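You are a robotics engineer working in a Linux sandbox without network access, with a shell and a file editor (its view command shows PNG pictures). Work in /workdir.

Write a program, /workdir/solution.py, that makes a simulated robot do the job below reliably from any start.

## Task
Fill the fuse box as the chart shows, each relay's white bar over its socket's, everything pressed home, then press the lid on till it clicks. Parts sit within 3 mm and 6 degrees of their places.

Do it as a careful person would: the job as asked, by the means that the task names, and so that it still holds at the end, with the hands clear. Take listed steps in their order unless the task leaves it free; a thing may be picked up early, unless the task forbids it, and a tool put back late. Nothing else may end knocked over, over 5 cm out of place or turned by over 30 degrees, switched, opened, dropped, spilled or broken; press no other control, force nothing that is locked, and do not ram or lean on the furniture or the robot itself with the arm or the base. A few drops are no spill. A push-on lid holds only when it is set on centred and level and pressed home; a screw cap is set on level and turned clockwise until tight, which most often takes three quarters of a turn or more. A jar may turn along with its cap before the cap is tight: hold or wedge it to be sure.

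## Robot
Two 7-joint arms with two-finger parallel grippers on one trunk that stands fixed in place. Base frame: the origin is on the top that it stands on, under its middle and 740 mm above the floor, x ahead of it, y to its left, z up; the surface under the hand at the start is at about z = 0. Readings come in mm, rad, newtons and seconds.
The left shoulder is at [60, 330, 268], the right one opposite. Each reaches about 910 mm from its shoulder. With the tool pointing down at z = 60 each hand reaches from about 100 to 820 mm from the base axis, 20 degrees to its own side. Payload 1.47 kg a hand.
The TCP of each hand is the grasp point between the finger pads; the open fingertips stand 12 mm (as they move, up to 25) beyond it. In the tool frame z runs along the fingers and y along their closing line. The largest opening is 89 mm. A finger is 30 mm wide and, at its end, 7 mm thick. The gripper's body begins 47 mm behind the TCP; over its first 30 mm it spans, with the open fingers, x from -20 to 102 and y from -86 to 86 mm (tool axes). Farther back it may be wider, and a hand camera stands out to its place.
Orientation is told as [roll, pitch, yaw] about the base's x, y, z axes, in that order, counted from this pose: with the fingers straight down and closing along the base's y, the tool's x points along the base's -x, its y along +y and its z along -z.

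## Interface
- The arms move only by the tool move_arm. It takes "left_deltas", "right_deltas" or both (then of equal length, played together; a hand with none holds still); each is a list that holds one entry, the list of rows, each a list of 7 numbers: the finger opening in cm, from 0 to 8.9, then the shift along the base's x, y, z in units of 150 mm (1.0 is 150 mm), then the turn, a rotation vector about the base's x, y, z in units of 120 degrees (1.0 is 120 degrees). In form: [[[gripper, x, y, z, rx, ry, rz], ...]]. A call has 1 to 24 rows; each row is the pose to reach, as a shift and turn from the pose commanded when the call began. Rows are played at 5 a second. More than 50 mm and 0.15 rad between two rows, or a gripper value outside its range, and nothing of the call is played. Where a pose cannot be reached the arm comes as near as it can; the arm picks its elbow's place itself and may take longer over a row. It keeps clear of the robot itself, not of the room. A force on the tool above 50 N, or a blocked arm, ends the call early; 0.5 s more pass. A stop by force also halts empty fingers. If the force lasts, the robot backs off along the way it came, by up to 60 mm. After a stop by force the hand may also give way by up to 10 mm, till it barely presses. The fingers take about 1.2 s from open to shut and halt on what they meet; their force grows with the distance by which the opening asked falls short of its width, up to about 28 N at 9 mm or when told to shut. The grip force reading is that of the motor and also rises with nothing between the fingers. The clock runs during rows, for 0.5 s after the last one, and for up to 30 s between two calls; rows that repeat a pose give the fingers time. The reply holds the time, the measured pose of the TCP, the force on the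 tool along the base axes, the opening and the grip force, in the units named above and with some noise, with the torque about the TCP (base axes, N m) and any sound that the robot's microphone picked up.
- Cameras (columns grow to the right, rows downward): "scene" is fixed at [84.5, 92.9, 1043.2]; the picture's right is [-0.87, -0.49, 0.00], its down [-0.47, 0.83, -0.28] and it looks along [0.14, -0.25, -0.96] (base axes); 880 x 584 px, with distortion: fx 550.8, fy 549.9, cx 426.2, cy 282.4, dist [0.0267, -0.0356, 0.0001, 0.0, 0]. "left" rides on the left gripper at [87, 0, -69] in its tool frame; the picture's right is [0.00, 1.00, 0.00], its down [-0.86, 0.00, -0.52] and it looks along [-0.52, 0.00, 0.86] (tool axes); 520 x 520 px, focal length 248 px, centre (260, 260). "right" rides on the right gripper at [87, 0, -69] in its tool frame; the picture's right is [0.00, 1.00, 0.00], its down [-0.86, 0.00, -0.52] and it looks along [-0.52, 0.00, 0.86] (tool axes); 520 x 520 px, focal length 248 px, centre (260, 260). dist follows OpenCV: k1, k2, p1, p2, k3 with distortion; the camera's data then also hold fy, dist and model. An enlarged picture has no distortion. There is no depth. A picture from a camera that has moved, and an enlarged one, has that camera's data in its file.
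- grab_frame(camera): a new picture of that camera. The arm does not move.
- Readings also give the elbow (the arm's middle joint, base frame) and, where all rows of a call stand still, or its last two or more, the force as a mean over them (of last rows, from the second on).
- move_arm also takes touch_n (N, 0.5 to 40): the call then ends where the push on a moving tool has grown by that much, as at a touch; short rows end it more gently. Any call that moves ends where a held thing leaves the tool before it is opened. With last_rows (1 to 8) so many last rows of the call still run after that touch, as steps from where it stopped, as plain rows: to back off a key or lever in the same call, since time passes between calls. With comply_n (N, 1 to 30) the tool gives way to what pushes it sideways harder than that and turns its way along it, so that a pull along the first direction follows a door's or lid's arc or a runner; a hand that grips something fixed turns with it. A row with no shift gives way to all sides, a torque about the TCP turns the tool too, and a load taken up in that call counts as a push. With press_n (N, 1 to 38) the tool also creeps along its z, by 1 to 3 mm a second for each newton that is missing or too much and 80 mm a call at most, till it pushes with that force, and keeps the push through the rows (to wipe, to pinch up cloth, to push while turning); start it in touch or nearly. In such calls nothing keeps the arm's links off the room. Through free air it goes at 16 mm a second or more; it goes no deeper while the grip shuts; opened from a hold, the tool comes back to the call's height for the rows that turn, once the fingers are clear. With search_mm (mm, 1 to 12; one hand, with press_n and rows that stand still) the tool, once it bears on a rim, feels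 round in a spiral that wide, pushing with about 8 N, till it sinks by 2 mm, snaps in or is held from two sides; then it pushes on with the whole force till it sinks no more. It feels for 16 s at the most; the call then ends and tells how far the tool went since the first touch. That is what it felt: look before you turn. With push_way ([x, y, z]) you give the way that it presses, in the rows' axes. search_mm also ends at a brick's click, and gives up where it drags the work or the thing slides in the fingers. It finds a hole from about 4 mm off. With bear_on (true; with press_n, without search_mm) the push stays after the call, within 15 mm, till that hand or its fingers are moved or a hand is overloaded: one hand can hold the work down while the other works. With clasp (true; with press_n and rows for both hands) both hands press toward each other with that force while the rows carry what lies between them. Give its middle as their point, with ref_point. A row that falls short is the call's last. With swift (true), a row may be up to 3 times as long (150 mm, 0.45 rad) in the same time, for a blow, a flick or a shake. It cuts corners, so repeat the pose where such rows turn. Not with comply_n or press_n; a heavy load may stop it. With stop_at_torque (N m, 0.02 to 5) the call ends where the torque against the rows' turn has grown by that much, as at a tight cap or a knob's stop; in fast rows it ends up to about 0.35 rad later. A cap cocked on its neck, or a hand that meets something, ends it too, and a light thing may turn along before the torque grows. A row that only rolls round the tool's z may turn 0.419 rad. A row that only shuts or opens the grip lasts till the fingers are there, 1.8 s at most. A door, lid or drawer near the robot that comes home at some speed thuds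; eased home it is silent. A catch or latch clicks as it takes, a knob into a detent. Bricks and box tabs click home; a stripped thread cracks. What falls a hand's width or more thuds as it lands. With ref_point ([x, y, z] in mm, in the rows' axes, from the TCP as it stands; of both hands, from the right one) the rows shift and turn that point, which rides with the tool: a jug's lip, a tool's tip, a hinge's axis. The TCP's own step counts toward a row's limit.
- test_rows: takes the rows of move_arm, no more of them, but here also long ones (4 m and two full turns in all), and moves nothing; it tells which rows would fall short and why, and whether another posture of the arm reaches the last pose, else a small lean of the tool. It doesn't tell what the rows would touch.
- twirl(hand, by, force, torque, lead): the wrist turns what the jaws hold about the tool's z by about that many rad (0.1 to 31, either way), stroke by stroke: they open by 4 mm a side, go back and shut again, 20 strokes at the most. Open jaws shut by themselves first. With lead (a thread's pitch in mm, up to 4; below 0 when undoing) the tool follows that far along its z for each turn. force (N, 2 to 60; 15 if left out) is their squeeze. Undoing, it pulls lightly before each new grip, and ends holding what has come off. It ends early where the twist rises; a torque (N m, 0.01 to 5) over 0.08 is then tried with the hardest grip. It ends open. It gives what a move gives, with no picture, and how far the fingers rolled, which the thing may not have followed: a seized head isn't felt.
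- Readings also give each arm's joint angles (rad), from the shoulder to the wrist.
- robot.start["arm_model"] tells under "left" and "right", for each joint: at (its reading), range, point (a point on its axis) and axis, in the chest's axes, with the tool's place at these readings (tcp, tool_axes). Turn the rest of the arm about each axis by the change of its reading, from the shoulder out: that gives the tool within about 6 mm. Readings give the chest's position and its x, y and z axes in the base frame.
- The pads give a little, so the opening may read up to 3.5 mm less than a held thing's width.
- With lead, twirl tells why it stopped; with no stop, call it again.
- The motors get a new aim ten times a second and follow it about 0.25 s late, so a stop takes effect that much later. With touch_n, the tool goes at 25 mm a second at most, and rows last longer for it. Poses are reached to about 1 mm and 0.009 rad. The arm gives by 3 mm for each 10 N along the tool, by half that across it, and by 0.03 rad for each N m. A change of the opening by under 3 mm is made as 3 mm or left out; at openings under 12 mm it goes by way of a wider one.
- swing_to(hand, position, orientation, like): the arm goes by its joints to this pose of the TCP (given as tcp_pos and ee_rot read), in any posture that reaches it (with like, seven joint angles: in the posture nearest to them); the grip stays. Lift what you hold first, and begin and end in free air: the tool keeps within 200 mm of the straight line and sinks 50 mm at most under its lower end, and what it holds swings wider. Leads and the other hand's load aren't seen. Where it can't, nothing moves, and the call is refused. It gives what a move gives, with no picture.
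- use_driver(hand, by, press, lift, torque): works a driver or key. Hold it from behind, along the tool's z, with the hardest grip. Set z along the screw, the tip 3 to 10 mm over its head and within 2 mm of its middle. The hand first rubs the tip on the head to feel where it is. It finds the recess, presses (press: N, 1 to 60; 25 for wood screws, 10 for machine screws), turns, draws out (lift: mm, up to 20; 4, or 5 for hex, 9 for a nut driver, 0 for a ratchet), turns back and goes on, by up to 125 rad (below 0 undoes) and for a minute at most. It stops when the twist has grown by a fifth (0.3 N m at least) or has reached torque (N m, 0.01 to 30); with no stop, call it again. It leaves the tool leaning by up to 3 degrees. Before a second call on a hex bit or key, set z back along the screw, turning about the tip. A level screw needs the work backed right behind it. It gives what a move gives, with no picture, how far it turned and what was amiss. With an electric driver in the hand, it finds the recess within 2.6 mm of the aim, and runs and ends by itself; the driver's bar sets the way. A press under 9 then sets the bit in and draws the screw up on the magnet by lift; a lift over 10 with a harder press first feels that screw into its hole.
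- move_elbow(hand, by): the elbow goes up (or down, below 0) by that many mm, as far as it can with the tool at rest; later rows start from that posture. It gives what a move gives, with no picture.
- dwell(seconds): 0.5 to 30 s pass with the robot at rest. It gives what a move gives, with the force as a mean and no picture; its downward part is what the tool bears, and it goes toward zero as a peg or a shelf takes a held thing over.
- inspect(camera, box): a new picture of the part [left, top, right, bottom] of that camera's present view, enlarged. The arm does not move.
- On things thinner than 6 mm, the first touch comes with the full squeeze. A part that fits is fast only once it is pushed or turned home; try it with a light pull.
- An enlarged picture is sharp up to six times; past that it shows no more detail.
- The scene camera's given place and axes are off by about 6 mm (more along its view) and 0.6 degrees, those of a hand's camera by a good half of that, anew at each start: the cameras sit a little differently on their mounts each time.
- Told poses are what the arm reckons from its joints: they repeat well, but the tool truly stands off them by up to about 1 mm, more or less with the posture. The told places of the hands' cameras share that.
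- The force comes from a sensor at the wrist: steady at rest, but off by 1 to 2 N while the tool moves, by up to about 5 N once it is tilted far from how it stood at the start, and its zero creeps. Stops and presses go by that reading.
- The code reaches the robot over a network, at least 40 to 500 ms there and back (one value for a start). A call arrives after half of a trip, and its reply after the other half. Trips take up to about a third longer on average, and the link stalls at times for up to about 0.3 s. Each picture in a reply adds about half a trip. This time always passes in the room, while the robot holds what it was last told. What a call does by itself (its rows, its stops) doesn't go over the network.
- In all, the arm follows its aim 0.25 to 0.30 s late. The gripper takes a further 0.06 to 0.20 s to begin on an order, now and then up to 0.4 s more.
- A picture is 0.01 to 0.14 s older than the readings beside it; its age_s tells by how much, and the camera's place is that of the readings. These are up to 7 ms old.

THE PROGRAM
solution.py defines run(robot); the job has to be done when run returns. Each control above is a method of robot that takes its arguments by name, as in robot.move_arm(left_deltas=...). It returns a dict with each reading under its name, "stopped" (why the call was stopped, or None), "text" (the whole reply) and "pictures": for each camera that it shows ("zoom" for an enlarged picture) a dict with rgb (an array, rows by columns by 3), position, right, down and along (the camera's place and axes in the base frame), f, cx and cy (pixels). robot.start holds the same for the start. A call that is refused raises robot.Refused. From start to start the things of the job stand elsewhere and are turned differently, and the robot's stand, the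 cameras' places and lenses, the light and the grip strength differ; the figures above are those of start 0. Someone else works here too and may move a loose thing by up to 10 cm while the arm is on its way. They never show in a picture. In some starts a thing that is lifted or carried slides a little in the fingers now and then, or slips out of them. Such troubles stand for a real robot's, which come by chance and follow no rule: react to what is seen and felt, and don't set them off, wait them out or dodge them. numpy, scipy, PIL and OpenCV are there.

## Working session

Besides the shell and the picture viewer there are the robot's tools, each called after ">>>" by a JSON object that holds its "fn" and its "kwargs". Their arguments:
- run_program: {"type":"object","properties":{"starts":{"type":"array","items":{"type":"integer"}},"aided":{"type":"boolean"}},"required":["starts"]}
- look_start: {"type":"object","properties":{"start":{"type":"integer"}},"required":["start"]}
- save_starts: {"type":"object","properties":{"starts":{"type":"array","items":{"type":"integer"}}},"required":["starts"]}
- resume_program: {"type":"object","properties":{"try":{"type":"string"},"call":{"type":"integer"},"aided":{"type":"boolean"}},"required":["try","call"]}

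Start 0 reads:
clock: 0.0
left_tcp_pos: [388.9, 45.6, 312.4]
left_ee_rot: [0.0, 0.0, 0.0]
left_wrist_force: [0.0, 0.0, 0.0]
left_wrist_torque: [0.0, 0.0, 0.0]
left_opening: 89.0
left_finger_force: 0.1
left_joint angles: [0.66, -0.152, 0.049, 1.962, 0.007, 1.332, -2.435]
left_elbow: [64.1, 322.9, 565.9]
right_tcp_pos: [549.7, -329.7, 312.7]
right_ee_rot: [0.0, 0.0, 0.0]
right_wrist_force: [0.0, 0.0, 0.0]
right_wrist_torque: [0.0, 0.0, 0.0]
right_opening: 89.0
right_finger_force: 0.1
right_joint angles: [-1.309, 0.637, 1.717, 1.719, -0.63, 1.538, -2.674]
right_elbow: [153.9, -479.0, 508.0]
chest position: [-0.0, -0.1, 268.1]
chest axes: [[1.0, 0.0, 0.0], [0.0, 1.0, 0.0], [0.0, 0.0, 1.0]]
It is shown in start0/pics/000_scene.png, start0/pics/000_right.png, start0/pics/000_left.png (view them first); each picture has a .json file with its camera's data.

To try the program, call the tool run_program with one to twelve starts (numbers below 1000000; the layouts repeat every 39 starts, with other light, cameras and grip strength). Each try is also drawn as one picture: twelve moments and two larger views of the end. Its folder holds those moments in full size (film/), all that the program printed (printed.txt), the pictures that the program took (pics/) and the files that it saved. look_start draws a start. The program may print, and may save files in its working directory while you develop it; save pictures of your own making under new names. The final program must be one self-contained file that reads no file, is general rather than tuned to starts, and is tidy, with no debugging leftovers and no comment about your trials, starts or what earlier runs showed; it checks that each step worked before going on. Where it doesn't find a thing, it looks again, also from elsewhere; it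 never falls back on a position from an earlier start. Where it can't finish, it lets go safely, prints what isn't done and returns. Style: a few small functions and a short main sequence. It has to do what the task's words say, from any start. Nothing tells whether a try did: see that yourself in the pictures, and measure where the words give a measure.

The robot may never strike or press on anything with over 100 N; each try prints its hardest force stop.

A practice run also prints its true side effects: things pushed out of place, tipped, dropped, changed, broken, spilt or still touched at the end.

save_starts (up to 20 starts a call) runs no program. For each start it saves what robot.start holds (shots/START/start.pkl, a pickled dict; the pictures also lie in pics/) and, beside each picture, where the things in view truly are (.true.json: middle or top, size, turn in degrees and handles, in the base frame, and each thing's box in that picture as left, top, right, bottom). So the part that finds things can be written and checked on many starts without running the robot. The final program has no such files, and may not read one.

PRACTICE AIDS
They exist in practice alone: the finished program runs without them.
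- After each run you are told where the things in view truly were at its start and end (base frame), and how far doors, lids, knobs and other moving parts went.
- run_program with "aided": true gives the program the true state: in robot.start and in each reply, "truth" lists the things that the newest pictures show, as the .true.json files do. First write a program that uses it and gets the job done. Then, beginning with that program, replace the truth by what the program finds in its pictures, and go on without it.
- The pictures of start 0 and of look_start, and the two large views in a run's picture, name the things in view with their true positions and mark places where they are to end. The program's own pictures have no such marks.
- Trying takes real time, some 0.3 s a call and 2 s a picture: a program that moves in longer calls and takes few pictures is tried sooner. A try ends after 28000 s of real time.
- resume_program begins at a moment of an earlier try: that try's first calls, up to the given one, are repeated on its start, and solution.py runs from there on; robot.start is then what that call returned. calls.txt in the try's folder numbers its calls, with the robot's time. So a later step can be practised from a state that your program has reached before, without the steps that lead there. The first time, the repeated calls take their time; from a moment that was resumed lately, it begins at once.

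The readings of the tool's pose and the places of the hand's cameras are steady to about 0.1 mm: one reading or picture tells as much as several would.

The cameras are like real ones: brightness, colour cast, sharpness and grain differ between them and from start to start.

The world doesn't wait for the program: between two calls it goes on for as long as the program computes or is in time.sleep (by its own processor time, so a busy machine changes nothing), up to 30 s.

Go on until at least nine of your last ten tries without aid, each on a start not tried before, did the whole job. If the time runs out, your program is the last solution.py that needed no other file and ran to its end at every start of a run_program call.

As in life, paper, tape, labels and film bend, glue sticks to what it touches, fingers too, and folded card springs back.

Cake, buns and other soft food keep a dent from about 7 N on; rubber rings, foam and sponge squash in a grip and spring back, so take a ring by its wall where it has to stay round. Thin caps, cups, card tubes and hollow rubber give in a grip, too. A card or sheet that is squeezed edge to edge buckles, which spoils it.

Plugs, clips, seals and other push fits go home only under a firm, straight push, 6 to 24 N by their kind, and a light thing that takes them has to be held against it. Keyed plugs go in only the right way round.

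```bash
cd /workdir; ls -laR . | head -50; cat start0/pics/*.json; nproc; free -g; python3 -V; python3 -c "import cv2, scipy, numpy; print(cv2.__version__, scipy.__version__, numpy.__version__)"
```

```text
.:
total 16
drwxr-xr-x  4 agent agent 4096 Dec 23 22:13 .
drwxr-xr-x 22 root  root  4096 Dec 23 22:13 ..
drwxr-xr-x  2 agent agent 4096 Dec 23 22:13 pics
drwxr-xr-x  3 agent agent 4096 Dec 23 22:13 start0

./pics:
total 8
drwxr-xr-x 2 agent agent 4096 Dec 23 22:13 .
drwxr-xr-x 4 agent agent 4096 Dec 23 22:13 ..

./start0:
total 12
drwxr-xr-x 3 agent agent 4096 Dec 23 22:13 .
drwxr-xr-x 4 agent agent 4096 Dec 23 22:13 ..
drwxr-xr-x 2 agent agent 4096 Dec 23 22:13 pics

./start0/pics:
total 1348
drwxr-xr-x 2 agent agent   4096 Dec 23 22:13 .
drwxr-xr-x 3 agent agent   4096 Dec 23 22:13 ..
-rw-r--r-- 1 agent agent    191 Jan  1  1970 000_left.json
-rw-r--r-- 1 agent agent 339379 Jan  1  1970 000_left.png
-rw-r--r-- 1 agent agent    193 Jan  1  1970 000_right.json
-rw-r--r-- 1 agent agent 382396 Jan  1  1970 000_right.png
-rw-r--r-- 1 agent agent    268 Jan  1  1970 000_scene.json
-rw-r--r-- 1 agent agent 633691 Jan  1  1970 000_scene.png
{"position": [302.4, 45.9, 381.8], "right": [0.0005, 1.0, 0.0006], "down": [0.8559, -0.0008, 0.5172], "along": [0.5172, 0.0003, -0.8559], "f": 247.5, "cx": 260.0, "cy": 260.0, "age_s": 0.034}{"position": [463.3, -329.7, 382.6], "right": [-0.0003, 1.0, 0.0003], "down": [0.8553, 0.0001, 0.5181], "along": [0.5181, 0.0005, -0.8553], "f": 247.5, "cx": 260.0, "cy": 260.0, "age_s": 0.032}{"position": [84.5, 92.9, 1043.2], "right": [-0.869, -0.4948, 0.0], "down": [-0.4747, 0.8337, -0.282], "along": [0.1396, -0.2451, -0.9594], "f": 550.8, "cx": 426.2, "cy": 282.4, "fy": 549.9, "dist": [0.0267, -0.0356, 0.0001, 0.0, 0], "model": "radial", "age_s":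 0.097}2
               total        used        free      shared  buff/cache   available
Mem:               3           0           3           0           0           3
Swap:              0           0           0
Python 3.13.15
4.12.0 1.16.1 2.3.5
```

View /workdir/start0/pics/000_scene.png

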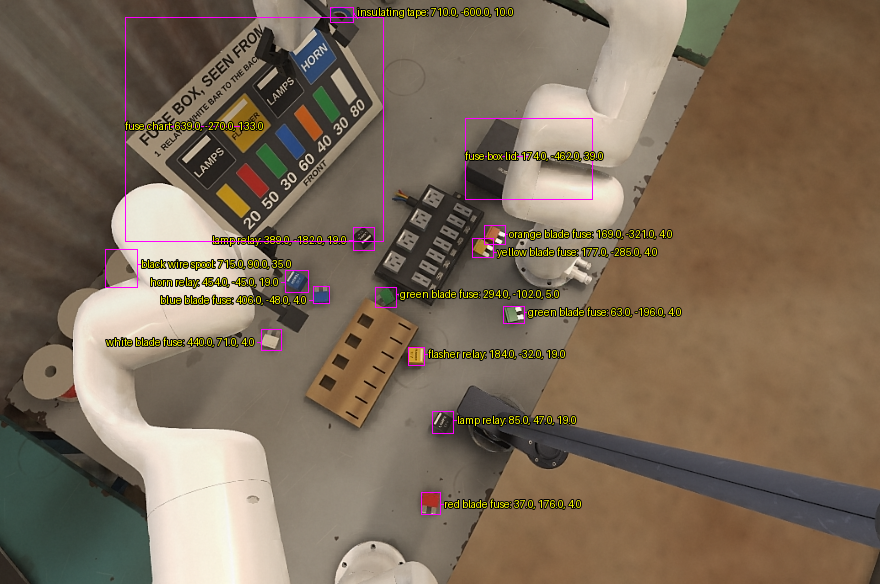

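View /workdir/start0/pics/000_left.png

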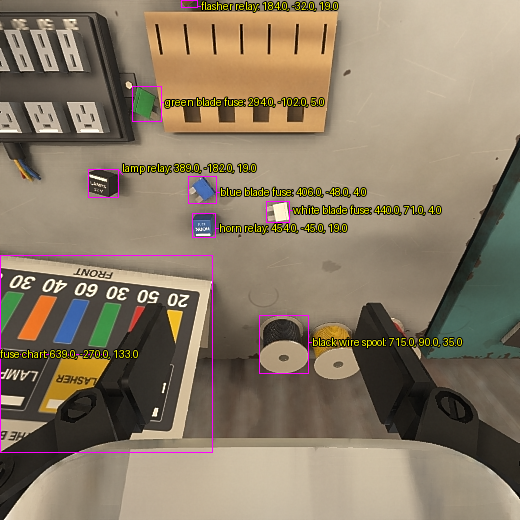

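View /workdir/start0/pics/000_right.png

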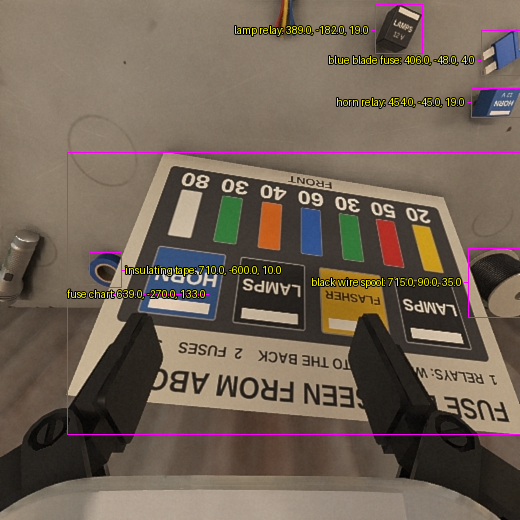

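>>> {"fn": "save_starts", "kwargs": {"starts": [0,1,2,3,4,5,6,7,8,9,10,11,12,13,14,15,16,17,18,19]}}

```text
shots/0: start.pkl, pics/000_scene.true.json, pics/000_right.true.json, pics/000_left.true.json
shots/1: start.pkl, pics/000_scene.true.json, pics/000_right.true.json, pics/000_left.true.json
shots/2: start.pkl, pics/000_scene.true.json, pics/000_right.true.json, pics/000_left.true.json
shots/3: start.pkl, pics/000_scene.true.json, pics/000_right.true.json, pics/000_left.true.json
shots/4: start.pkl, pics/000_scene.true.json, pics/000_right.true.json, pics/000_left.true.json
shots/5: start.pkl, pics/000_scene.true.json, pics/000_right.true.json, pics/000_left.true.json
shots/6: start.pkl, pics/000_scene.true.json, pics/000_right.true.json, pics/000_left.true.json
shots/7: start.pkl, pics/000_scene.true.json, pics/000_right.true.json, pics/000_left.true.json
shots/8: start.pkl, pics/000_scene.true.json, pics/000_right.true.json, pics/000_left.true.json
shots/9: start.pkl, pics/000_scene.true.json, pics/000_right.true.json, pics/000_left.true.json
shots/10: start.pkl, pics/000_scene.true.json, pics/000_right.true.json, pics/000_left.true.json
shots/11: start.pkl, pics/000_scene.true.json, pics/000_right.true.json, pics/000_left.true.json
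shots/12: start.pkl, pics/000_scene.true.json, pics/000_right.true.json, pics/000_left.true.json
shots/13: start.pkl, pics/000_scene.true.json, pics/000_right.true.json, pics/000_left.true.json
shots/14: start.pkl, pics/000_scene.true.json, pics/000_right.true.json, pics/000_left.true.json
shots/15: start.pkl, pics/000_scene.true.json, pics/000_right.true.json, pics/000_left.true.json
shots/16: start.pkl, pics/000_scene.true.json, pics/000_right.true.json, pics/000_left.true.json
shots/17: start.pkl, pics/000_scene.true.json, pics/000_right.true.json, pics/000_left.true.json
shots/18: start.pkl, pics/000_scene.true.json, pics/000_right.true.json, pics/000_left.true.json
shots/19: start.pkl, pics/000_scene.true.json, pics/000_right.true.json, pics/000_left.true.json
```

>>> {"fn": "look_start", "kwargs": {"start": 1}}

```text
clock: 0.0
left_tcp_pos: [461.8, -29.1, 340.5]
left_ee_rot: [0.0, 0.0, 0.002]
left_wrist_force: [0.0, 0.0, 0.0]
left_wrist_torque: [0.0, 0.0, 0.0]
left_opening: 88.9
left_finger_force: 0.0
left_joint angles: [0.623, 0.22, 0.126, 1.447, -0.028, 1.477, -2.393]
left_elbow: [149.1, 258.1, 542.9]
right_tcp_pos: [418.4, -478.4, 329.0]
right_ee_rot: [0.0, 0.0, 0.0]
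right_wrist_force: [0.0, 0.0, 0.0]
right_wrist_torque: [0.0, 0.0, 0.0]
right_opening: 88.9
right_finger_force: 0.1
right_joint angles: [-1.033, -0.368, 0.529, 2.063, 0.185, 1.403, 2.576]
right_elbow: [51.1, -261.9, 558.0]
chest position: [-0.1, 0.0, 268.0]
chest axes: [[1.0, 0.0004, 0.0], [-0.0004, 1.0, 0.0], [0.0, 0.0, 1.0]]
pictures: runs/002_start1/pics/000_scene.png, runs/002_start1/pics/000_right.png, runs/002_start1/pics/000_left.png
```

```bash
cd /workdir; ls . runs shots shots/0 shots/0/pics; cat shots/0/pics/000_scene.true.json; echo; python3 -c "
import pickle
d=pickle.load(open('shots/0/start.pkl','rb'))
for k,v in d.items():
    if k=='pictures':
        for c,p in v.items(): print(c,{a:(b if a!='rgb' else b.shape) for a,b in p.items()})
    else: print(k,':',v)
"
```

```text
.:
pics
runs
shots
start0

runs:
002_start1

shots:
0
1
10
11
12
13
14
15
16
17
18
19
2
3
4
5
6
7
8
9

shots/0:
pics
start.pkl

shots/0/pics:
000_left.json
000_left.png
000_left.true.json
000_right.json
000_right.png
000_right.true.json
000_scene.json
000_scene.png
000_scene.true.json
{"time_s": 0.0, "things": [{"name": "yellow blade fuse", "centre": [177.0, -285.0, 4.0], "size": [9.0, 29.0, 34.0], "yaw": 180.0, "tilt": 87, "foot_top_z": [-1.0, 9.0], "box": [472, 238, 493, 257]}, {"name": "red blade fuse", "centre": [37.0, 176.0, 4.0], "size": [9.0, 29.0, 34.0], "yaw": -69.0, "tilt": 87, "foot_top_z": [-1.0, 9.0], "box": [421, 492, 440, 514]}, {"name": "green blade fuse", "centre": [294.0, -102.0, 5.0], "size": [9.0, 29.0, 34.0], "yaw": -119.0, "tilt": 75, "foot_top_z": [-4.0, 14.0], "box": [375, 287, 396, 307]}, {"name": "blue blade fuse", "centre": [406.0, -48.0, 4.0], "size": [9.0, 29.0, 34.0], "yaw": 124.0, "tilt": 87, "foot_top_z": [-1.0, 9.0], "box": [313, 286, 329, 303]}, {"name":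 "orange blade fuse", "centre": [169.0, -321.0, 4.0], "size": [9.0, 29.0, 34.0], "yaw": 4.0, "tilt": 87, "foot_top_z": [-1.0, 9.0], "box": [484, 225, 505, 244]}, {"name": "green blade fuse", "centre": [63.0, -196.0, 4.0], "size": [9.0, 29.0, 34.0], "yaw": 41.0, "tilt": 87, "foot_top_z": [-1.0, 9.0], "box": [503, 306, 524, 323]}, {"name": "white blade fuse", "centre": [440.0, 71.0, 4.0], "size": [9.0, 29.0, 34.0], "yaw": 102.0, "tilt": 87, "foot_top_z": [-1.0, 9.0], "box": [261, 329, 281, 350]}, {"name": "lamp relay", "centre": [85.0, 47.0, 19.0], "size": [28.0, 28.0, 37.0], "yaw": -91.0, "tilt": 0, "foot_top_z": [0.0, 37.0], "box": [432, 411, 453, 433]}, {"name": "flasher relay", "centre": [184.0, -32.0, 19.0], "size": [28.0, 28.0, 37.0], "yaw": 118.0, "tilt": 0, "foot_top_z": [0.0, 37.0], "box": [408, 347, 424, 365]}, {"name": "lamp relay", "centre": [389.0, -182.0, 19.0], "size": [28.0, 28.0, 37.0], "yaw": 73.0, "tilt": 0, "foot_top_z": [0.0, 37.0], "box": [353, 227, 374, 250]}, {"name": "horn relay", "centre": [454.0, -45.0, 19.0], "size": [28.0, 28.0, 37.0], "yaw": -89.0, "tilt": 0, "foot_top_z": [0.0, 37.0], "box": [285, 270, 308, 292]}, {"name": "fuse box lid", "centre": [174.0, -462.0, 39.0], "size": [213.0, 125.0, 78.0], "yaw": 179.0, "tilt": 0, "foot_top_z": [0.0, 78.0], "box": [465, 118, 592, 199]}, {"name": "fuse chart", "centre": [639.0, -270.0, 133.0], "size": [420.0, 193.0, 265.0], "yaw": -99.0, "tilt": 0, "foot_top_z": [0.0, 265.0], "box": [125, 17, 383, 241]}, {"name": "black wire spool", "centre": [715.0, 90.0, 35.0], "size": [96.0, 96.0, 70.0], "yaw": 90.0, "tilt": 0, "foot_top_z": [0.0, 70.0], "box": [105, 249, 137, 287]}, {"name": "insulating tape", "centre": [710.0, -600.0, 10.0], "size": [62.0, 62.0, 19.0], "yaw": -90.0, "tilt": 0, "foot_top_z": [0.0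, 19.0], "box": [330, 7, 353, 22]}]}
stopped : None
text : clock: 0.0
left_tcp_pos: [388.9, 45.6, 312.4]
left_ee_rot: [0.0, 0.0, 0.0]
left_wrist_force: [0.0, 0.0, 0.0]
left_wrist_torque: [0.0, 0.0, 0.0]
left_opening: 89.0
left_finger_force: 0.1
left_joint angles: [0.66, -0.152, 0.049, 1.962, 0.007, 1.332, -2.435]
left_elbow: [64.1, 322.9, 565.9]
right_tcp_pos: [549.7, -329.7, 312.7]
right_ee_rot: [0.0, 0.0, 0.0]
right_wrist_force: [0.0, 0.0, 0.0]
right_wrist_torque: [0.0, 0.0, 0.0]
right_opening: 89.0
right_finger_force: 0.1
right_joint angles: [-1.309, 0.637, 1.717, 1.719, -0.63, 1.538, -2.674]
right_elbow: [153.9, -479.0, 508.0]
chest position: [-0.0, -0.1, 268.1]
chest axes: [[1.0, 0.0, 0.0], [0.0, 1.0, 0.0], [0.0, 0.0, 1.0]]
clock : 0.0
left_tcp_pos : [388.9, 45.6, 312.4]
left_ee_rot : [0.0, 0.0, 0.0]
left_wrist_force : [0.0, 0.0, 0.0]
left_wrist_torque : [0.0, 0.0, 0.0]
left_opening : 89.0
left_finger_force : 0.1
left_joint angles : [0.66, -0.152, 0.049, 1.962, 0.007, 1.332, -2.435]
left_elbow : [64.1, 322.9, 565.9]
right_tcp_pos : [549.7, -329.7, 312.7]
right_ee_rot : [0.0, 0.0, 0.0]
right_wrist_force : [0.0, 0.0, 0.0]
right_wrist_torque : [0.0, 0.0, 0.0]
right_opening : 89.0
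right_finger_force : 0.1
right_joint angles : [-1.309, 0.637, 1.717, 1.719, -0.63, 1.538, -2.674]
right_elbow : [153.9, -479.0, 508.0]
chest position : [-0.0, -0.1, 268.1]
chest axes : [[1.0, 0.0, 0.0], [0.0, 1.0, 0.0], [0.0, 0.0, 1.0]]
scene {'position': array([  84.5,   92.9, 1043.2]), 'right': array([-0.869 , -0.4948,  0.    ]), 'down': array([-0.4747,  0.8337, -0.282 ]), 'along': array([ 0.1396, -0.2451, -0.9594]), 'f': 550.8, 'cx': 426.2, 'cy': 282.4, 'fy': 549.9, 'dist': array([ 0.0267, -0.0356,  0.0001,  0.    ,  0.    ]), 'model': 'radial', 'age_s': 0.097, 'rgb': (584, 880, 3)}
right {'position': array([ 463.3, -329.7,  382.6]), 'right': array([-3.e-04,  1.e+00,  3.e-04]), 'down': array([8.553e-01, 1.000e-04, 5.181e-01]), 'along': array([ 5.181e-01,  5.000e-04, -8.553e-01]), 'f': 247.5, 'cx': 260.0, 'cy': 260.0, 'age_s': 0.032, 'rgb': (520, 520, 3)}
left {'position': array([302.4,  45.9, 381.8]), 'right': array([5.e-04, 1.e+00, 6.e-04]), 'down': array([ 8.559e-01, -8.000e-04,  5.172e-01]), 'along': array([ 5.172e-01,  3.000e-04, -8.559e-01]), 'f': 247.5, 'cx': 260.0, 'cy': 260.0, 'age_s': 0.034, 'rgb': (520, 520, 3)}
arm_model : {'left': {'at': [0.65956, -0.15132, 0.04974, 1.9621, 0.00733, 1.33099, -2.43491], 'range': [[-3.05433, 3.05433], [-2.02458, 2.05949], [-3.05433, 3.05433], [-0.05236, 3.15905], [-3.05433, 3.05433], [-1.65806, 3.10669], [-3.05433, 3.05433]], 'point': [[60.0, 330.0, 0.0], [60.0, 330.0, 0.0], [25.1, 357.1, 289.7], [64.5, 323.2, 297.6], [331.1, 94.7, 291.4], [331.1, 94.7, 291.4], [388.8, 45.4, 194.3]], 'axis': [[0.0, 0.0, -1.0], [0.6128, 0.7903, 0.0], [0.1191, -0.0924, -0.9886], [0.6508, 0.7592, 0.0075], [-0.7386, 0.6308, 0.2379], [0.6495, 0.7603, 0.0004], [0.0001, -0.0006, 1.0]], 'slides': [False, False, False, False, False, False, False], 'tcp':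 [388.8, 45.5, 44.5], 'tool_axes': [[-1.0, 0.0003, 0.0001], [0.0003, 1.0, 0.0006], [-0.0001, 0.0006, -1.0]]}, 'right': {'at': [-1.30865, 0.63705, 1.71793, 1.71985, -0.62971, 1.53694, -2.67367], 'range': [[-3.05433, 3.05433], [-2.02458, 2.05949], [-3.05433, 3.05433], [-0.05236, 3.15905], [-3.05433, 3.05433], [-1.65806, 3.10669], [-3.05433, 3.05433]], 'point': [[60.0, -330.0, 0.0], [60.0, -330.0, 0.0], [105.2, -498.3, 235.6], [153.7, -478.9, 240.1], [481.6, -364.1, 291.4], [481.6, -364.1, 291.4], [549.5, -329.7, 194.5]], 'axis': [[0.0, 0.0, 1.0], [0.9658, 0.2591, 0.0], [0.1541, -0.5745, 0.8038], [-0.3477, 0.73, 0.5884], [0.8917, 0.4514, -0.033], [-0.4516, 0.8922, -0.0002], [0.0008, 0.0002, -1.0]], 'slides': [False, False, False, False, False, False, False], 'tcp': [549.6, -329.7, 44.7], 'tool_axes': [[-1.0, -0.0007, -0.0008], [-0.0007, 1.0, 0.0002], [0.0008, 0.0002, -1.0]]}}
```

View /workdir/runs/002_start1/pics/000_scene.png

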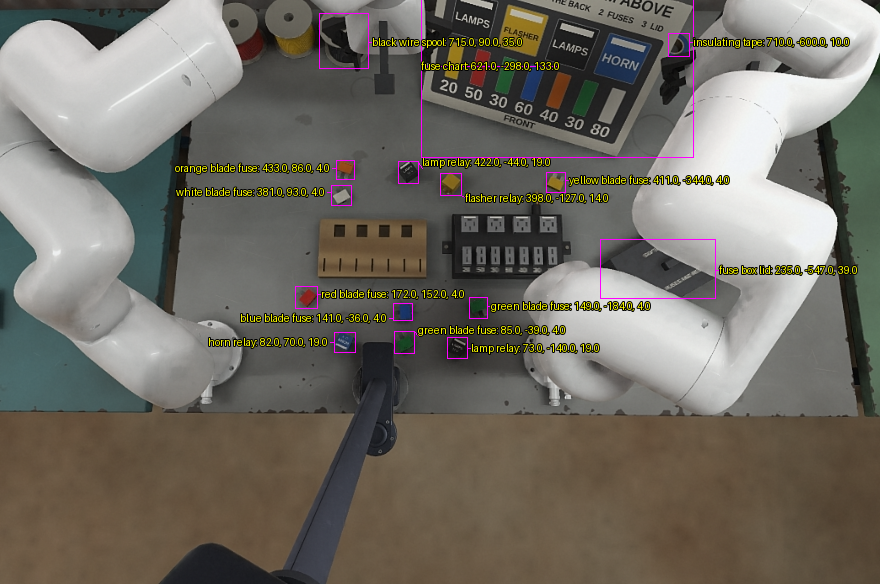

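>>> {"fn": "save_starts", "kwargs": {"starts": [20,21,22,23,24,25,26,27,28,29,30,31,32,33,34,35,36,37,38]}}

```text
shots/20: start.pkl, pics/000_scene.true.json, pics/000_right.true.json, pics/000_left.true.json
shots/21: start.pkl, pics/000_scene.true.json, pics/000_right.true.json, pics/000_left.true.json
shots/22: start.pkl, pics/000_scene.true.json, pics/000_right.true.json, pics/000_left.true.json
shots/23: start.pkl, pics/000_scene.true.json, pics/000_right.true.json, pics/000_left.true.json
shots/24: start.pkl, pics/000_scene.true.json, pics/000_right.true.json, pics/000_left.true.json
shots/25: start.pkl, pics/000_scene.true.json, pics/000_right.true.json, pics/000_left.true.json
shots/26: start.pkl, pics/000_scene.true.json, pics/000_right.true.json, pics/000_left.true.json
shots/27: start.pkl, pics/000_scene.true.json, pics/000_right.true.json, pics/000_left.true.json
shots/28: start.pkl, pics/000_scene.true.json, pics/000_right.true.json, pics/000_left.true.json
shots/29: start.pkl, pics/000_scene.true.json, pics/000_right.true.json, pics/000_left.true.json
shots/30: start.pkl, pics/000_scene.true.json, pics/000_right.true.json, pics/000_left.true.json
shots/31: start.pkl, pics/000_scene.true.json, pics/000_right.true.json, pics/000_left.true.json
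shots/32: start.pkl, pics/000_scene.true.json, pics/000_right.true.json, pics/000_left.true.json
shots/33: start.pkl, pics/000_scene.true.json, pics/000_right.true.json, pics/000_left.true.json
shots/34: start.pkl, pics/000_scene.true.json, pics/000_right.true.json, pics/000_left.true.json
shots/35: start.pkl, pics/000_scene.true.json, pics/000_right.true.json, pics/000_left.true.json
shots/36: start.pkl, pics/000_scene.true.json, pics/000_right.true.json, pics/000_left.true.json
shots/37: start.pkl, pics/000_scene.true.json, pics/000_right.true.json, pics/000_left.true.json
shots/38: start.pkl, pics/000_scene.true.json, pics/000_right.true.json, pics/000_left.true.json
```

```bash
cd /workdir; cat > tools.py <<'E'
import pickle, json, numpy as np, cv2
def start(s): return pickle.load(open(f'/workdir/shots/{s}/start.pkl','rb'))
def truth(s):
    out=[]
    for c in ('scene','left','right'):
        for t in json.load(open(f'/workdir/shots/{s}/pics/000_{c}.true.json'))['things']:
            if not any(o['name']==t['name'] and np.linalg.norm(np.subtract(o['centre'],t['centre']))<2 for o in out): out.append(t)
    return out
E
python3 -c "
from tools import *
for s in range(39):
    T=truth(s)
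    d=start(s)
    print(s, 'cam',d['pictures']['scene']['position'], d['pictures']['scene']['f'], len([t for t in T if 'blade' in t['name']]), len([t for t in T if 'relay' in t['name']]), [(t['name'],t['centre'],t['yaw'],t['tilt']) for t in T if 'blade' not in t['name'] and 'relay' not in t['name'] and 'spool' not in t['name'] and 'tape' not in t['name']])
"
python3 -c "
from tools import *
for s in range(39):
    T=truth(s)
    print(s, ' | '.join('%s %d,%d,%d t%d'%(t['name'].split()[0],*t['centre'],t['tilt']) for t in T if 'blade' in t['name'] or 'relay' in t['name']))
"
```

```text
0 cam [  84.5   92.9 1043.2] 550.8 7 4 [('fuse box lid', [174.0, -462.0, 39.0], 179.0, 0), ('fuse chart', [639.0, -270.0, 133.0], -99.0, 0)]
1 cam [ -14.1  -79.4 1046.8] 546.8 7 4 [('fuse box lid', [235.0, -547.0, 39.0], -60.0, 0), ('fuse chart', [621.0, -298.0, 133.0], -108.0, 0)]
2 cam [-100.2 -146.9 1115.4] 798.8 7 4 [('fuse box lid', [272.0, -497.0, 39.0], -144.0, 0), ('fuse chart', [571.0, -175.0, 133.0], -100.0, 0)]
3 cam [  87.8 -426.8  980.8] 608.1 7 4 [('fuse box lid', [248.0, -385.0, 39.0], -9.0, 0), ('fuse chart', [623.0, -180.0, 133.0], -91.0, 0)]
4 cam [ -90.6   23.4 1091. ] 523.9 7 4 [('fuse box lid', [192.0, -536.0, 39.0], -12.0, 0), ('fuse chart', [590.0, -255.0, 133.0], -83.0, 0), ('torch', [650.0, -710.0, 22.0], -40.0, 0)]
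5 cam [-104.5   71.6 1057. ] 635.0 7 4 [('fuse box lid', [295.0, -279.0, 39.0], 7.0, 0), ('fuse chart', [594.0, -139.0, 133.0], -88.0, 0)]
6 cam [-288.9  358.9  773.7] 710.5 7 4 [('fuse box lid', [213.0, -569.0, 39.0], 22.0, 0), ('fuse chart', [642.0, -227.0, 133.0], -90.0, 0)]
7 cam [ -66.5 -934.4  473. ] 770.7 7 3 [('fuse box lid', [204.0, -468.0, 39.0], 96.0, 0), ('fuse chart', [552.0, -247.0, 133.0], -85.0, 0)]
8 cam [ -74.8  -39.4 1117.6] 715.8 7 2 [('fuse box lid', [149.0, -152.0, 39.0], 165.0, 0), ('torch', [700.0, -460.0, 22.0], -40.0, 0), ('fuse chart', [526.0, 19.0, 133.0], -90.0, 0)]
9 cam [ -23.9    8.7 1093.8] 539.7 7 4 [('fuse box lid', [256.0, -520.0, 39.0], -119.0, 0), ('fuse chart', [563.0, -197.0, 133.0], -100.0, 0)]
10 cam [  23.7   34.6 1074.4] 551.0 7 4 [('fuse box lid', [256.0, -516.0, 39.0], 14.0, 0), ('fuse chart', [609.0, -262.0, 133.0], -95.0, 0)]
11 cam [ -69.7  -69.8 1030.1] 676.7 7 4 [('fuse box lid', [327.0, -472.0, 39.0], 127.0, 0), ('fuse chart', [581.0, -212.0, 133.0], -83.0, 0)]
12 cam [ -59.1  -22.  1063.9] 584.6 7 4 [('fuse box lid', [210.0, -567.0, 39.0], -118.0, 0), ('fuse chart', [588.0, -241.0, 133.0], -86.0, 0)]
13 cam [  347.4 -1035.3   740.2] 672.9 7 4 [('fuse box lid', [323.0, -587.0, 39.0], 128.0, 0), ('fuse chart', [618.0, -303.0, 133.0], -71.0, 0)]
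14 cam [ -67.1 -124.9 1094. ] 536.8 7 4 [('fuse box lid', [278.0, -539.0, 39.0], 37.0, 0), ('fuse chart', [640.0, -241.0, 133.0], -93.0, 0)]
15 cam [  18.5  114.3 1055.2] 627.3 7 4 [('fuse box lid', [214.0, -484.0, 39.0], 107.0, 0), ('fuse chart', [600.0, -95.0, 133.0], -85.0, 0)]
16 cam [-130.3  -84.6 1098.9] 798.8 7 4 [('fuse box lid', [243.0, -503.0, 39.0], 46.0, 0), ('fuse chart', [642.0, -211.0, 133.0], -101.0, 0)]
17 cam [   6.7  -26.5 1071.1] 537.2 6 3 [('fuse box lid', [173.0, -157.0, 39.0], 148.0, 0), ('fuse chart', [595.0, 83.0, 133.0], -79.0, 0)]
18 cam [ -47.2 -147.9 1064.1] 635.2 7 4 [('fuse box lid', [319.0, -397.0, 39.0], -179.0, 0), ('fuse chart', [592.0, -225.0, 133.0], -75.0, 0)]
19 cam [ -20.6  -14.9 1125.8] 792.0 7 4 [('fuse box lid', [268.0, -504.0, 39.0], 126.0, 0), ('fuse chart', [574.0, -212.0, 133.0], -84.0, 0)]
20 cam [  -3.8  -72.2 1050.5] 634.9 7 4 [('fuse box lid', [175.0, -527.0, 39.0], 31.0, 0), ('fuse chart', [588.0, -306.0, 133.0], -103.0, 0)]
21 cam [  -8.2 -539.2 1429.9] 744.8 6 3 [('fuse box lid', [232.0, -516.0, 39.0], -106.0, 0), ('fuse chart', [633.0, -203.0, 133.0], -73.0, 0)]
22 cam [  49.3 -219.5 1050.9] 798.8 7 4 [('fuse box lid', [181.0, -489.0, 39.0], -17.0, 0), ('fuse chart', [560.0, -313.0, 133.0], -97.0, 0)]
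23 cam [-118.8 -316.7 1101. ] 688.6 7 4 [('fuse box lid', [410.0, -519.0, 39.0], -103.0, 0), ('fuse chart', [648.0, -243.0, 133.0], -80.0, 0)]
24 cam [  11.1  139.5 1059.6] 650.7 7 4 [('fuse box lid', [253.0, -326.0, 39.0], -52.0, 0), ('fuse chart', [627.0, -23.0, 133.0], -94.0, 0)]
25 cam [ -37.7 -232.3 1090.9] 778.7 7 4 [('fuse box lid', [128.0, -502.0, 39.0], 8.0, 0), ('fuse chart', [540.0, -177.0, 133.0], -106.0, 0)]
26 cam [  31.5   79.  1054.2] 606.5 7 4 [('fuse box lid', [172.0, -577.0, 39.0], 149.0, 0), ('fuse chart', [581.0, -193.0, 133.0], -86.0, 0)]
27 cam [ -36.  -298.5 1125. ] 798.8 7 4 [('fuse chart', [586.0, -271.0, 133.0], -109.0, 0)]
28 cam [  36.1  295.8 1141.3] 678.5 6 4 [('fuse box lid', [326.0, -52.0, 39.0], -169.0, 0), ('fuse chart', [576.0, 162.0, 133.0], -93.0, 0)]
29 cam [-126.8   27.1 1019.4] 798.8 6 4 [('fuse box lid', [286.0, -400.0, 39.0], -70.0, 0), ('fuse chart', [573.0, -211.0, 133.0], -76.0, 0)]
30 cam [ -95.5  -39.9 1410.7] 798.8 7 4 [('fuse box lid', [232.0, -520.0, 39.0], 149.0, 0), ('fuse chart', [640.0, -176.0, 133.0], -80.0, 0)]
31 cam [  43.1  -41.  1048.5] 547.1 7 3 [('fuse box lid', [181.0, -136.0, 39.0], -1.0, 0), ('fuse chart', [593.0, 141.0, 133.0], -80.0, 0), ('torch', [650.0, -410.0, 22.0], -40.0, 0)]
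32 cam [ -33.8   47.4 1060.2] 534.8 7 4 [('fuse box lid', [132.0, -556.0, 39.0], -28.0, 0), ('fuse chart', [608.0, -325.0, 133.0], -82.0, 0)]
33 cam [ -78.4  -70.3 1189.7] 798.8 7 4 [('fuse box lid', [301.0, -211.0, 39.0], 145.0, 0), ('fuse chart', [540.0, 162.0, 133.0], -87.0, 0)]
34 cam [ -99.3 -346.9 1075. ] 777.1 7 4 [('fuse box lid', [262.0, -522.0, 39.0], 34.0, 0), ('fuse chart', [544.0, -128.0, 133.0], -91.0, 0)]
35 cam [-163.1 -349.3 1085.6] 761.5 7 4 [('fuse box lid', [365.0, -464.0, 39.0], 79.0, 0), ('fuse chart', [549.0, -92.0, 133.0], -90.0, 0)]
36 cam [ -17.5  -60.2 1110.3] 702.9 7 4 [('fuse box lid', [309.0, -415.0, 39.0], 139.0, 0), ('fuse chart', [612.0, -127.0, 133.0], -86.0, 0)]
37 cam [-78.  278.7 923.3] 594.0 7 4 [('fuse box lid', [203.0, -477.0, 39.0], -177.0, 0), ('fuse chart', [636.0, -323.0, 133.0], -100.0, 0)]
38 cam [-341.8  297.2  838.8] 783.8 7 4 [('fuse box lid', [243.0, -492.0, 39.0], -141.0, 0), ('fuse chart', [633.0, -275.0, 133.0], -84.0, 0)]
0 yellow 177,-285,4 t87 | red 37,176,4 t87 | green 294,-102,5 t75 | blue 406,-48,4 t87 | orange 169,-321,4 t87 | green 63,-196,4 t87 | white 440,71,4 t87 | lamp 85,47,19 t0 | flasher 184,-32,19 t0 | lamp 389,-182,19 t0 | horn 454,-45,19 t0
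1 yellow 411,-344,4 t87 | red 172,152,4 t87 | green 149,-184,4 t87 | blue 141,-36,4 t87 | orange 433,86,4 t87 | green 85,-39,4 t87 | white 381,93,4 t87 | lamp 422,-44,19 t0 | flasher 398,-127,14 t90 | lamp 73,-140,19 t0 | horn 82,70,19 t0
2 yellow 377,73,4 t87 | red 90,151,4 t87 | green 148,51,4 t87 | blue 385,-93,4 t87 | orange 159,-216,4 t87 | green 186,33,4 t87 | white 113,213,4 t87 | lamp 339,264,19 t0 | flasher 330,2,14 t90 | lamp 381,-212,14 t90 | horn 414,225,19 t0
3 yellow 464,-154,4 t87 | red 371,10,4 t87 | green 36,102,4 t87 | blue 168,196,4 t87 | orange 353,-84,4 t87 | green 464,151,4 t87 | white 122,-58,4 t87 | lamp 176,257,19 t0 | flasher 352,70,19 t0 | lamp 355,255,19 t0 | horn 393,-90,14 t90
4 yellow 34,218,4 t87 | red 97,144,4 t87 | green 206,-55,5 t90 | blue 364,-305,4 t87 | orange 113,-230,4 t87 | green 318,111,4 t87 | white 116,-88,4 t87 | lamp 51,-80,19 t0 | flasher 374,74,19 t0 | lamp 54,-178,19 t0 | horn 132,-21,19 t0
5 yellow 148,-28,4 t87 | red 484,179,4 t87 | green 97,137,4 t87 | blue 419,-117,4 t87 | orange 366,195,4 t87 | green 424,314,4 t87 | white 126,199,4 t87 | lamp 415,133,19 t0 | flasher 293,87,19 t0 | lamp 100,75,19 t0 | horn 256,391,19 t0
6 yellow 443,-89,4 t87 | red 229,237,4 t87 | green 108,-29,4 t87 | blue 51,63,4 t87 | orange 414,3,4 t87 | green 204,-282,20 t35 | white 358,98,4 t87 | lamp 160,-144,19 t0 | flasher 153,-276,19 t0 | lamp 436,-165,19 t0 | horn 357,-24,19 t0
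7 yellow 386,219,4 t87 | red 397,-85,4 t87 | green 224,279,4 t87 | blue 402,-127,4 t87 | orange 285,235,4 t87 | green 443,146,4 t87 | white 336,-61,4 t87 | lamp 160,75,19 t0 | lamp 443,35,19 t0 | horn 255,-52,19 t0
8 yellow 387,81,4 t87 | red 375,214,4 t87 | green 127,154,4 t87 | blue 110,17,4 t87 | orange 419,428,4 t87 | green 354,256,4 t87 | white 399,301,4 t87 | lamp 133,264,19 t0 | horn 389,164,19 t0
9 yellow 168,-43,4 t87 | red 309,-105,4 t87 | green 426,114,4 t87 | blue 190,47,4 t87 | orange 154,-256,4 t87 | green 55,67,4 t87 | white 360,-143,4 t87 | lamp 92,-168,19 t0 | flasher 221,218,19 t0 | lamp 97,144,19 t0 | horn 386,-21,19 t0
10 yellow 432,-169,4 t87 | red 58,-63,4 t87 | green 435,-88,4 t87 | blue 144,-155,4 t87 | orange 429,154,4 t87 | green 379,60,4 t87 | white 133,-19,4 t87 | lamp 237,191,19 t0 | flasher 442,12,19 t0 | lamp 83,121,19 t0 | horn 125,-212,19 t0
11 yellow 399,-75,4 t87 | red 112,-188,4 t87 | green 495,90,4 t87 | blue 172,65,4 t87 | orange 65,-94,4 t87 | green 309,-67,4 t87 | white 274,85,24 t87 | lamp 422,33,19 t0 | flasher 77,75,19 t0 | lamp 423,-268,14 t90 | horn 247,-56,19 t0
12 yellow 100,-118,4 t87 | red 446,61,4 t87 | green 164,-220,4 t87 | blue 351,49,4 t87 | orange 376,-227,4 t87 | green 419,-63,4 t87 | white 182,-116,4 t87 | lamp 401,-119,19 t0 | flasher 185,58,19 t0 | lamp 118,127,19 t0 | horn 275,-116,23 t0
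13 yellow 181,-191,4 t87 | red 149,-214,4 t87 | green 151,32,4 t87 | blue 257,214,4 t87 | orange 373,65,4 t87 | green 313,151,4 t87 | white 394,-201,4 t87 | lamp 105,118,19 t0 | flasher 383,-61,19 t0 | lamp 65,-81,19 t0 | horn 456,-7,19 t0
14 yellow 357,-339,4 t87 | red 452,80,4 t87 | green 111,99,4 t87 | blue 30,-155,4 t87 | orange 183,166,4 t87 | green 365,-222,4 t87 | white 146,-122,4 t87 | lamp 409,-37,19 t0 | flasher 394,-123,19 t0 | lamp 329,184,19 t0 | horn 143,33,19 t0
15 yellow 136,88,4 t87 | red 269,280,4 t87 | green 114,-156,4 t87 | blue 229,-306,4 t87 | orange 166,168,4 t87 | green 116,249,4 t87 | white 165,-80,4 t87 | lamp 45,110,19 t0 | flasher 126,-25,19 t0 | lamp 296,-9,19 t0 | horn 389,118,19 t0
16 yellow 267,187,4 t87 | red 76,-132,4 t87 | green 222,-107,4 t87 | blue 387,-107,4 t87 | orange 154,-267,4 t87 | green 164,-96,4 t87 | white 178,158,4 t87 | lamp 150,82,19 t0 | flasher 135,-153,19 t0 | lamp 211,251,19 t0 | horn 402,75,19 t0
17 yellow 407,143,4 t87 | red 363,246,4 t87 | blue 392,-63,4 t87 | orange 133,36,4 t87 | green 188,176,4 t87 | white 81,103,4 t87 | lamp 142,91,19 t0 | flasher 398,72,19 t0 | lamp 154,252,19 t0
18 yellow 496,107,4 t87 | red 116,-79,4 t87 | green 453,207,4 t87 | blue 389,-191,9 t89 | orange 124,24,4 t87 | green 118,-136,4 t87 | white 148,-76,4 t87 | lamp 454,36,19 t0 | flasher 379,29,19 t0 | lamp 252,323,19 t0 | horn 74,102,19 t0
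19 yellow 398,-161,4 t87 | red 463,211,4 t87 | green 180,-7,4 t87 | blue 63,103,4 t87 | orange 93,-45,4 t87 | green 168,140,4 t87 | white 455,146,4 t87 | lamp 135,261,19 t0 | flasher 124,45,19 t0 | lamp 383,-60,19 t0 | horn 278,-3,16 t81
20 yellow 413,-77,4 t87 | red 378,6,4 t87 | green 141,119,4 t87 | blue 165,-227,4 t87 | orange 383,-164,4 t87 | green 197,193,4 t87 | white 160,9,4 t87 | lamp 467,82,19 t0 | flasher 160,-78,19 t0 | lamp 376,-362,14 t90 | horn 379,-216,19 t0
21 yellow 153,-66,4 t87 | green 406,311,4 t87 | blue 193,-315,4 t87 | orange 153,187,4 t87 | green 372,137,4 t87 | white 142,24,4 t87 | flasher 261,317,19 t0 | lamp 482,154,19 t0 | horn 435,-30,19 t0
22 yellow 120,38,4 t87 | red 395,-110,4 t87 | green 229,167,4 t87 | blue 360,80,4 t87 | orange 142,-66,4 t87 | green 169,4,4 t87 | white 376,146,4 t87 | lamp 183,-281,19 t0 | flasher 429,40,19 t0 | lamp 377,-198,14 t90 | horn 157,-207,19 t0
23 yellow 113,-41,4 t87 | red 356,-151,4 t87 | green 433,75,4 t87 | blue 53,-93,4 t87 | orange 127,166,4 t87 | green 104,-123,4 t87 | white 406,-86,4 t87 | lamp 439,-214,19 t0 | flasher 383,8,19 t0 | lamp 316,180,19 t0 | horn 347,-72,19 t0
24 yellow 164,69,4 t87 | red 104,215,4 t87 | green 224,367,4 t87 | blue 445,-87,4 t87 | orange 384,218,4 t87 | green 390,-1,4 t87 | white 160,-23,4 t87 | lamp 291,401,19 t0 | flasher 84,62,19 t0 | lamp 343,84,19 t0 | horn 424,78,19 t0
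25 yellow 102,-143,4 t87 | red 135,-139,4 t87 | green 12,136,4 t87 | blue 331,-140,4 t87 | orange 335,115,4 t87 | green 197,150,25 t0 | white 117,136,4 t87 | lamp 328,-50,19 t0 | flasher 86,-72,19 t0 | lamp 337,39,19 t0 | horn 64,157,19 t0
26 yellow 153,-188,4 t87 | red 310,87,25 t0 | green 233,176,4 t87 | blue 391,-226,4 t87 | orange 242,-101,4 t87 | green 85,-67,4 t87 | white 426,59,4 t87 | lamp 393,-159,19 t0 | flasher 115,30,19 t0 | lamp 73,-115,19 t0 | horn 118,206,19 t0
27 yellow 386,-372,4 t87 | red 380,-218,4 t87 | green 389,134,4 t87 | blue 168,150,4 t87 | orange 118,-225,4 t87 | green 118,94,4 t87 | white 251,222,4 t87 | lamp 102,162,19 t0 | flasher 372,-161,19 t0 | lamp 398,54,19 t0 | horn 41,-91,19 t0
28 yellow 381,66,4 t87 | red 423,232,4 t87 | green 177,275,4 t87 | blue 375,390,4 t87 | orange 188,513,4 t87 | green 30,444,4 t87 | lamp 143,133,14 t90 | flasher 102,599,19 t0 | lamp 384,148,19 t0 | horn 146,513,19 t0
29 yellow 367,-163,4 t87 | red 411,195,4 t87 | green 383,12,4 t87 | blue 111,-177,4 t87 | orange 159,82,4 t87 | green 469,88,4 t87 | lamp 163,-29,14 t90 | flasher 121,180,19 t0 | lamp 298,-6,19 t0 | horn 412,-51,19 t180
30 yellow 448,-233,4 t87 | red 325,137,25 t0 | green 295,-66,5 t77 | blue 388,120,4 t87 | orange 295,238,4 t87 | green 397,-36,4 t87 | white 136,-185,4 t87 | lamp 406,-171,19 t0 | flasher 90,213,19 t0 | lamp 148,-81,19 t0 | horn 446,-106,19 t0
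31 yellow 119,-16,4 t87 | red 2,231,4 t87 | green 217,528,4 t87 | blue 54,144,4 t87 | orange 444,448,4 t87 | green 126,228,4 t87 | white 339,203,4 t87 | lamp 413,184,19 t0 | lamp 335,-60,19 t0 | horn 88,76,19 t0
32 yellow 83,-11,4 t87 | red 435,-139,4 t87 | green 417,-36,4 t87 | blue 93,55,4 t87 | orange 156,-278,4 t87 | green 258,233,4 t87 | white 372,-183,4 t87 | lamp 442,73,19 t0 | flasher 226,-105,14 t90 | lamp 96,-121,19 t0 | horn 370,130,19 t0
33 yellow 382,129,4 t87 | red 386,226,4 t87 | green 143,427,4 t87 | blue 28,130,4 t87 | orange 103,418,4 t87 | green 266,475,4 t87 | white 152,242,4 t87 | lamp 136,141,19 t0 | flasher 118,477,19 t0 | lamp 121,13,19 t0 | horn 347,418,19 t0
34 yellow 154,205,4 t87 | red 142,-22,4 t87 | green 156,-146,4 t87 | blue 124,-208,4 t87 | orange 73,-104,4 t87 | green 376,-226,4 t87 | white 285,160,4 t87 | lamp 113,86,19 t0 | flasher 376,-33,19 t0 | lamp 375,-102,19 t0 | horn 167,93,19 t0
35 yellow 453,200,4 t87 | red 366,117,4 t87 | green 133,162,4 t87 | blue 396,14,4 t87 | orange 163,-124,4 t87 | green 154,-51,4 t87 | white 75,-41,4 t87 | lamp 149,113,19 t0 | flasher 330,-8,19 t0 | lamp 149,-235,19 t0 | horn 226,263,14 t90
36 yellow 373,105,4 t87 | red 137,219,4 t87 | green 361,52,4 t87 | blue 143,-43,4 t87 | orange 323,-2,4 t87 | green 151,-200,4 t87 | white 451,174,4 t87 | lamp 197,243,19 t0 | flasher 75,165,19 t0 | lamp 65,57,19 t0 | horn 374,280,19 t0
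37 yellow 134,-211,4 t87 | red 192,-247,4 t87 | green 419,-10,4 t87 | blue 370,-64,4 t87 | orange 105,-31,4 t87 | green 245,-102,5 t76 | white 116,54,4 t87 | lamp 382,-199,14 t90 | flasher 72,-162,19 t0 | lamp 212,177,19 t0 | horn 373,-278,19 t0
38 yellow 91,-7,4 t87 | red 117,92,4 t87 | green 424,-123,4 t87 | blue 163,-192,4 t87 | orange 366,-210,4 t87 | green 429,-31,4 t87 | white 256,225,4 t87 | lamp 111,-124,19 t0 | flasher 147,185,19 t0 | lamp 189,-38,14 t90 | horn 311,306,19 t0
```

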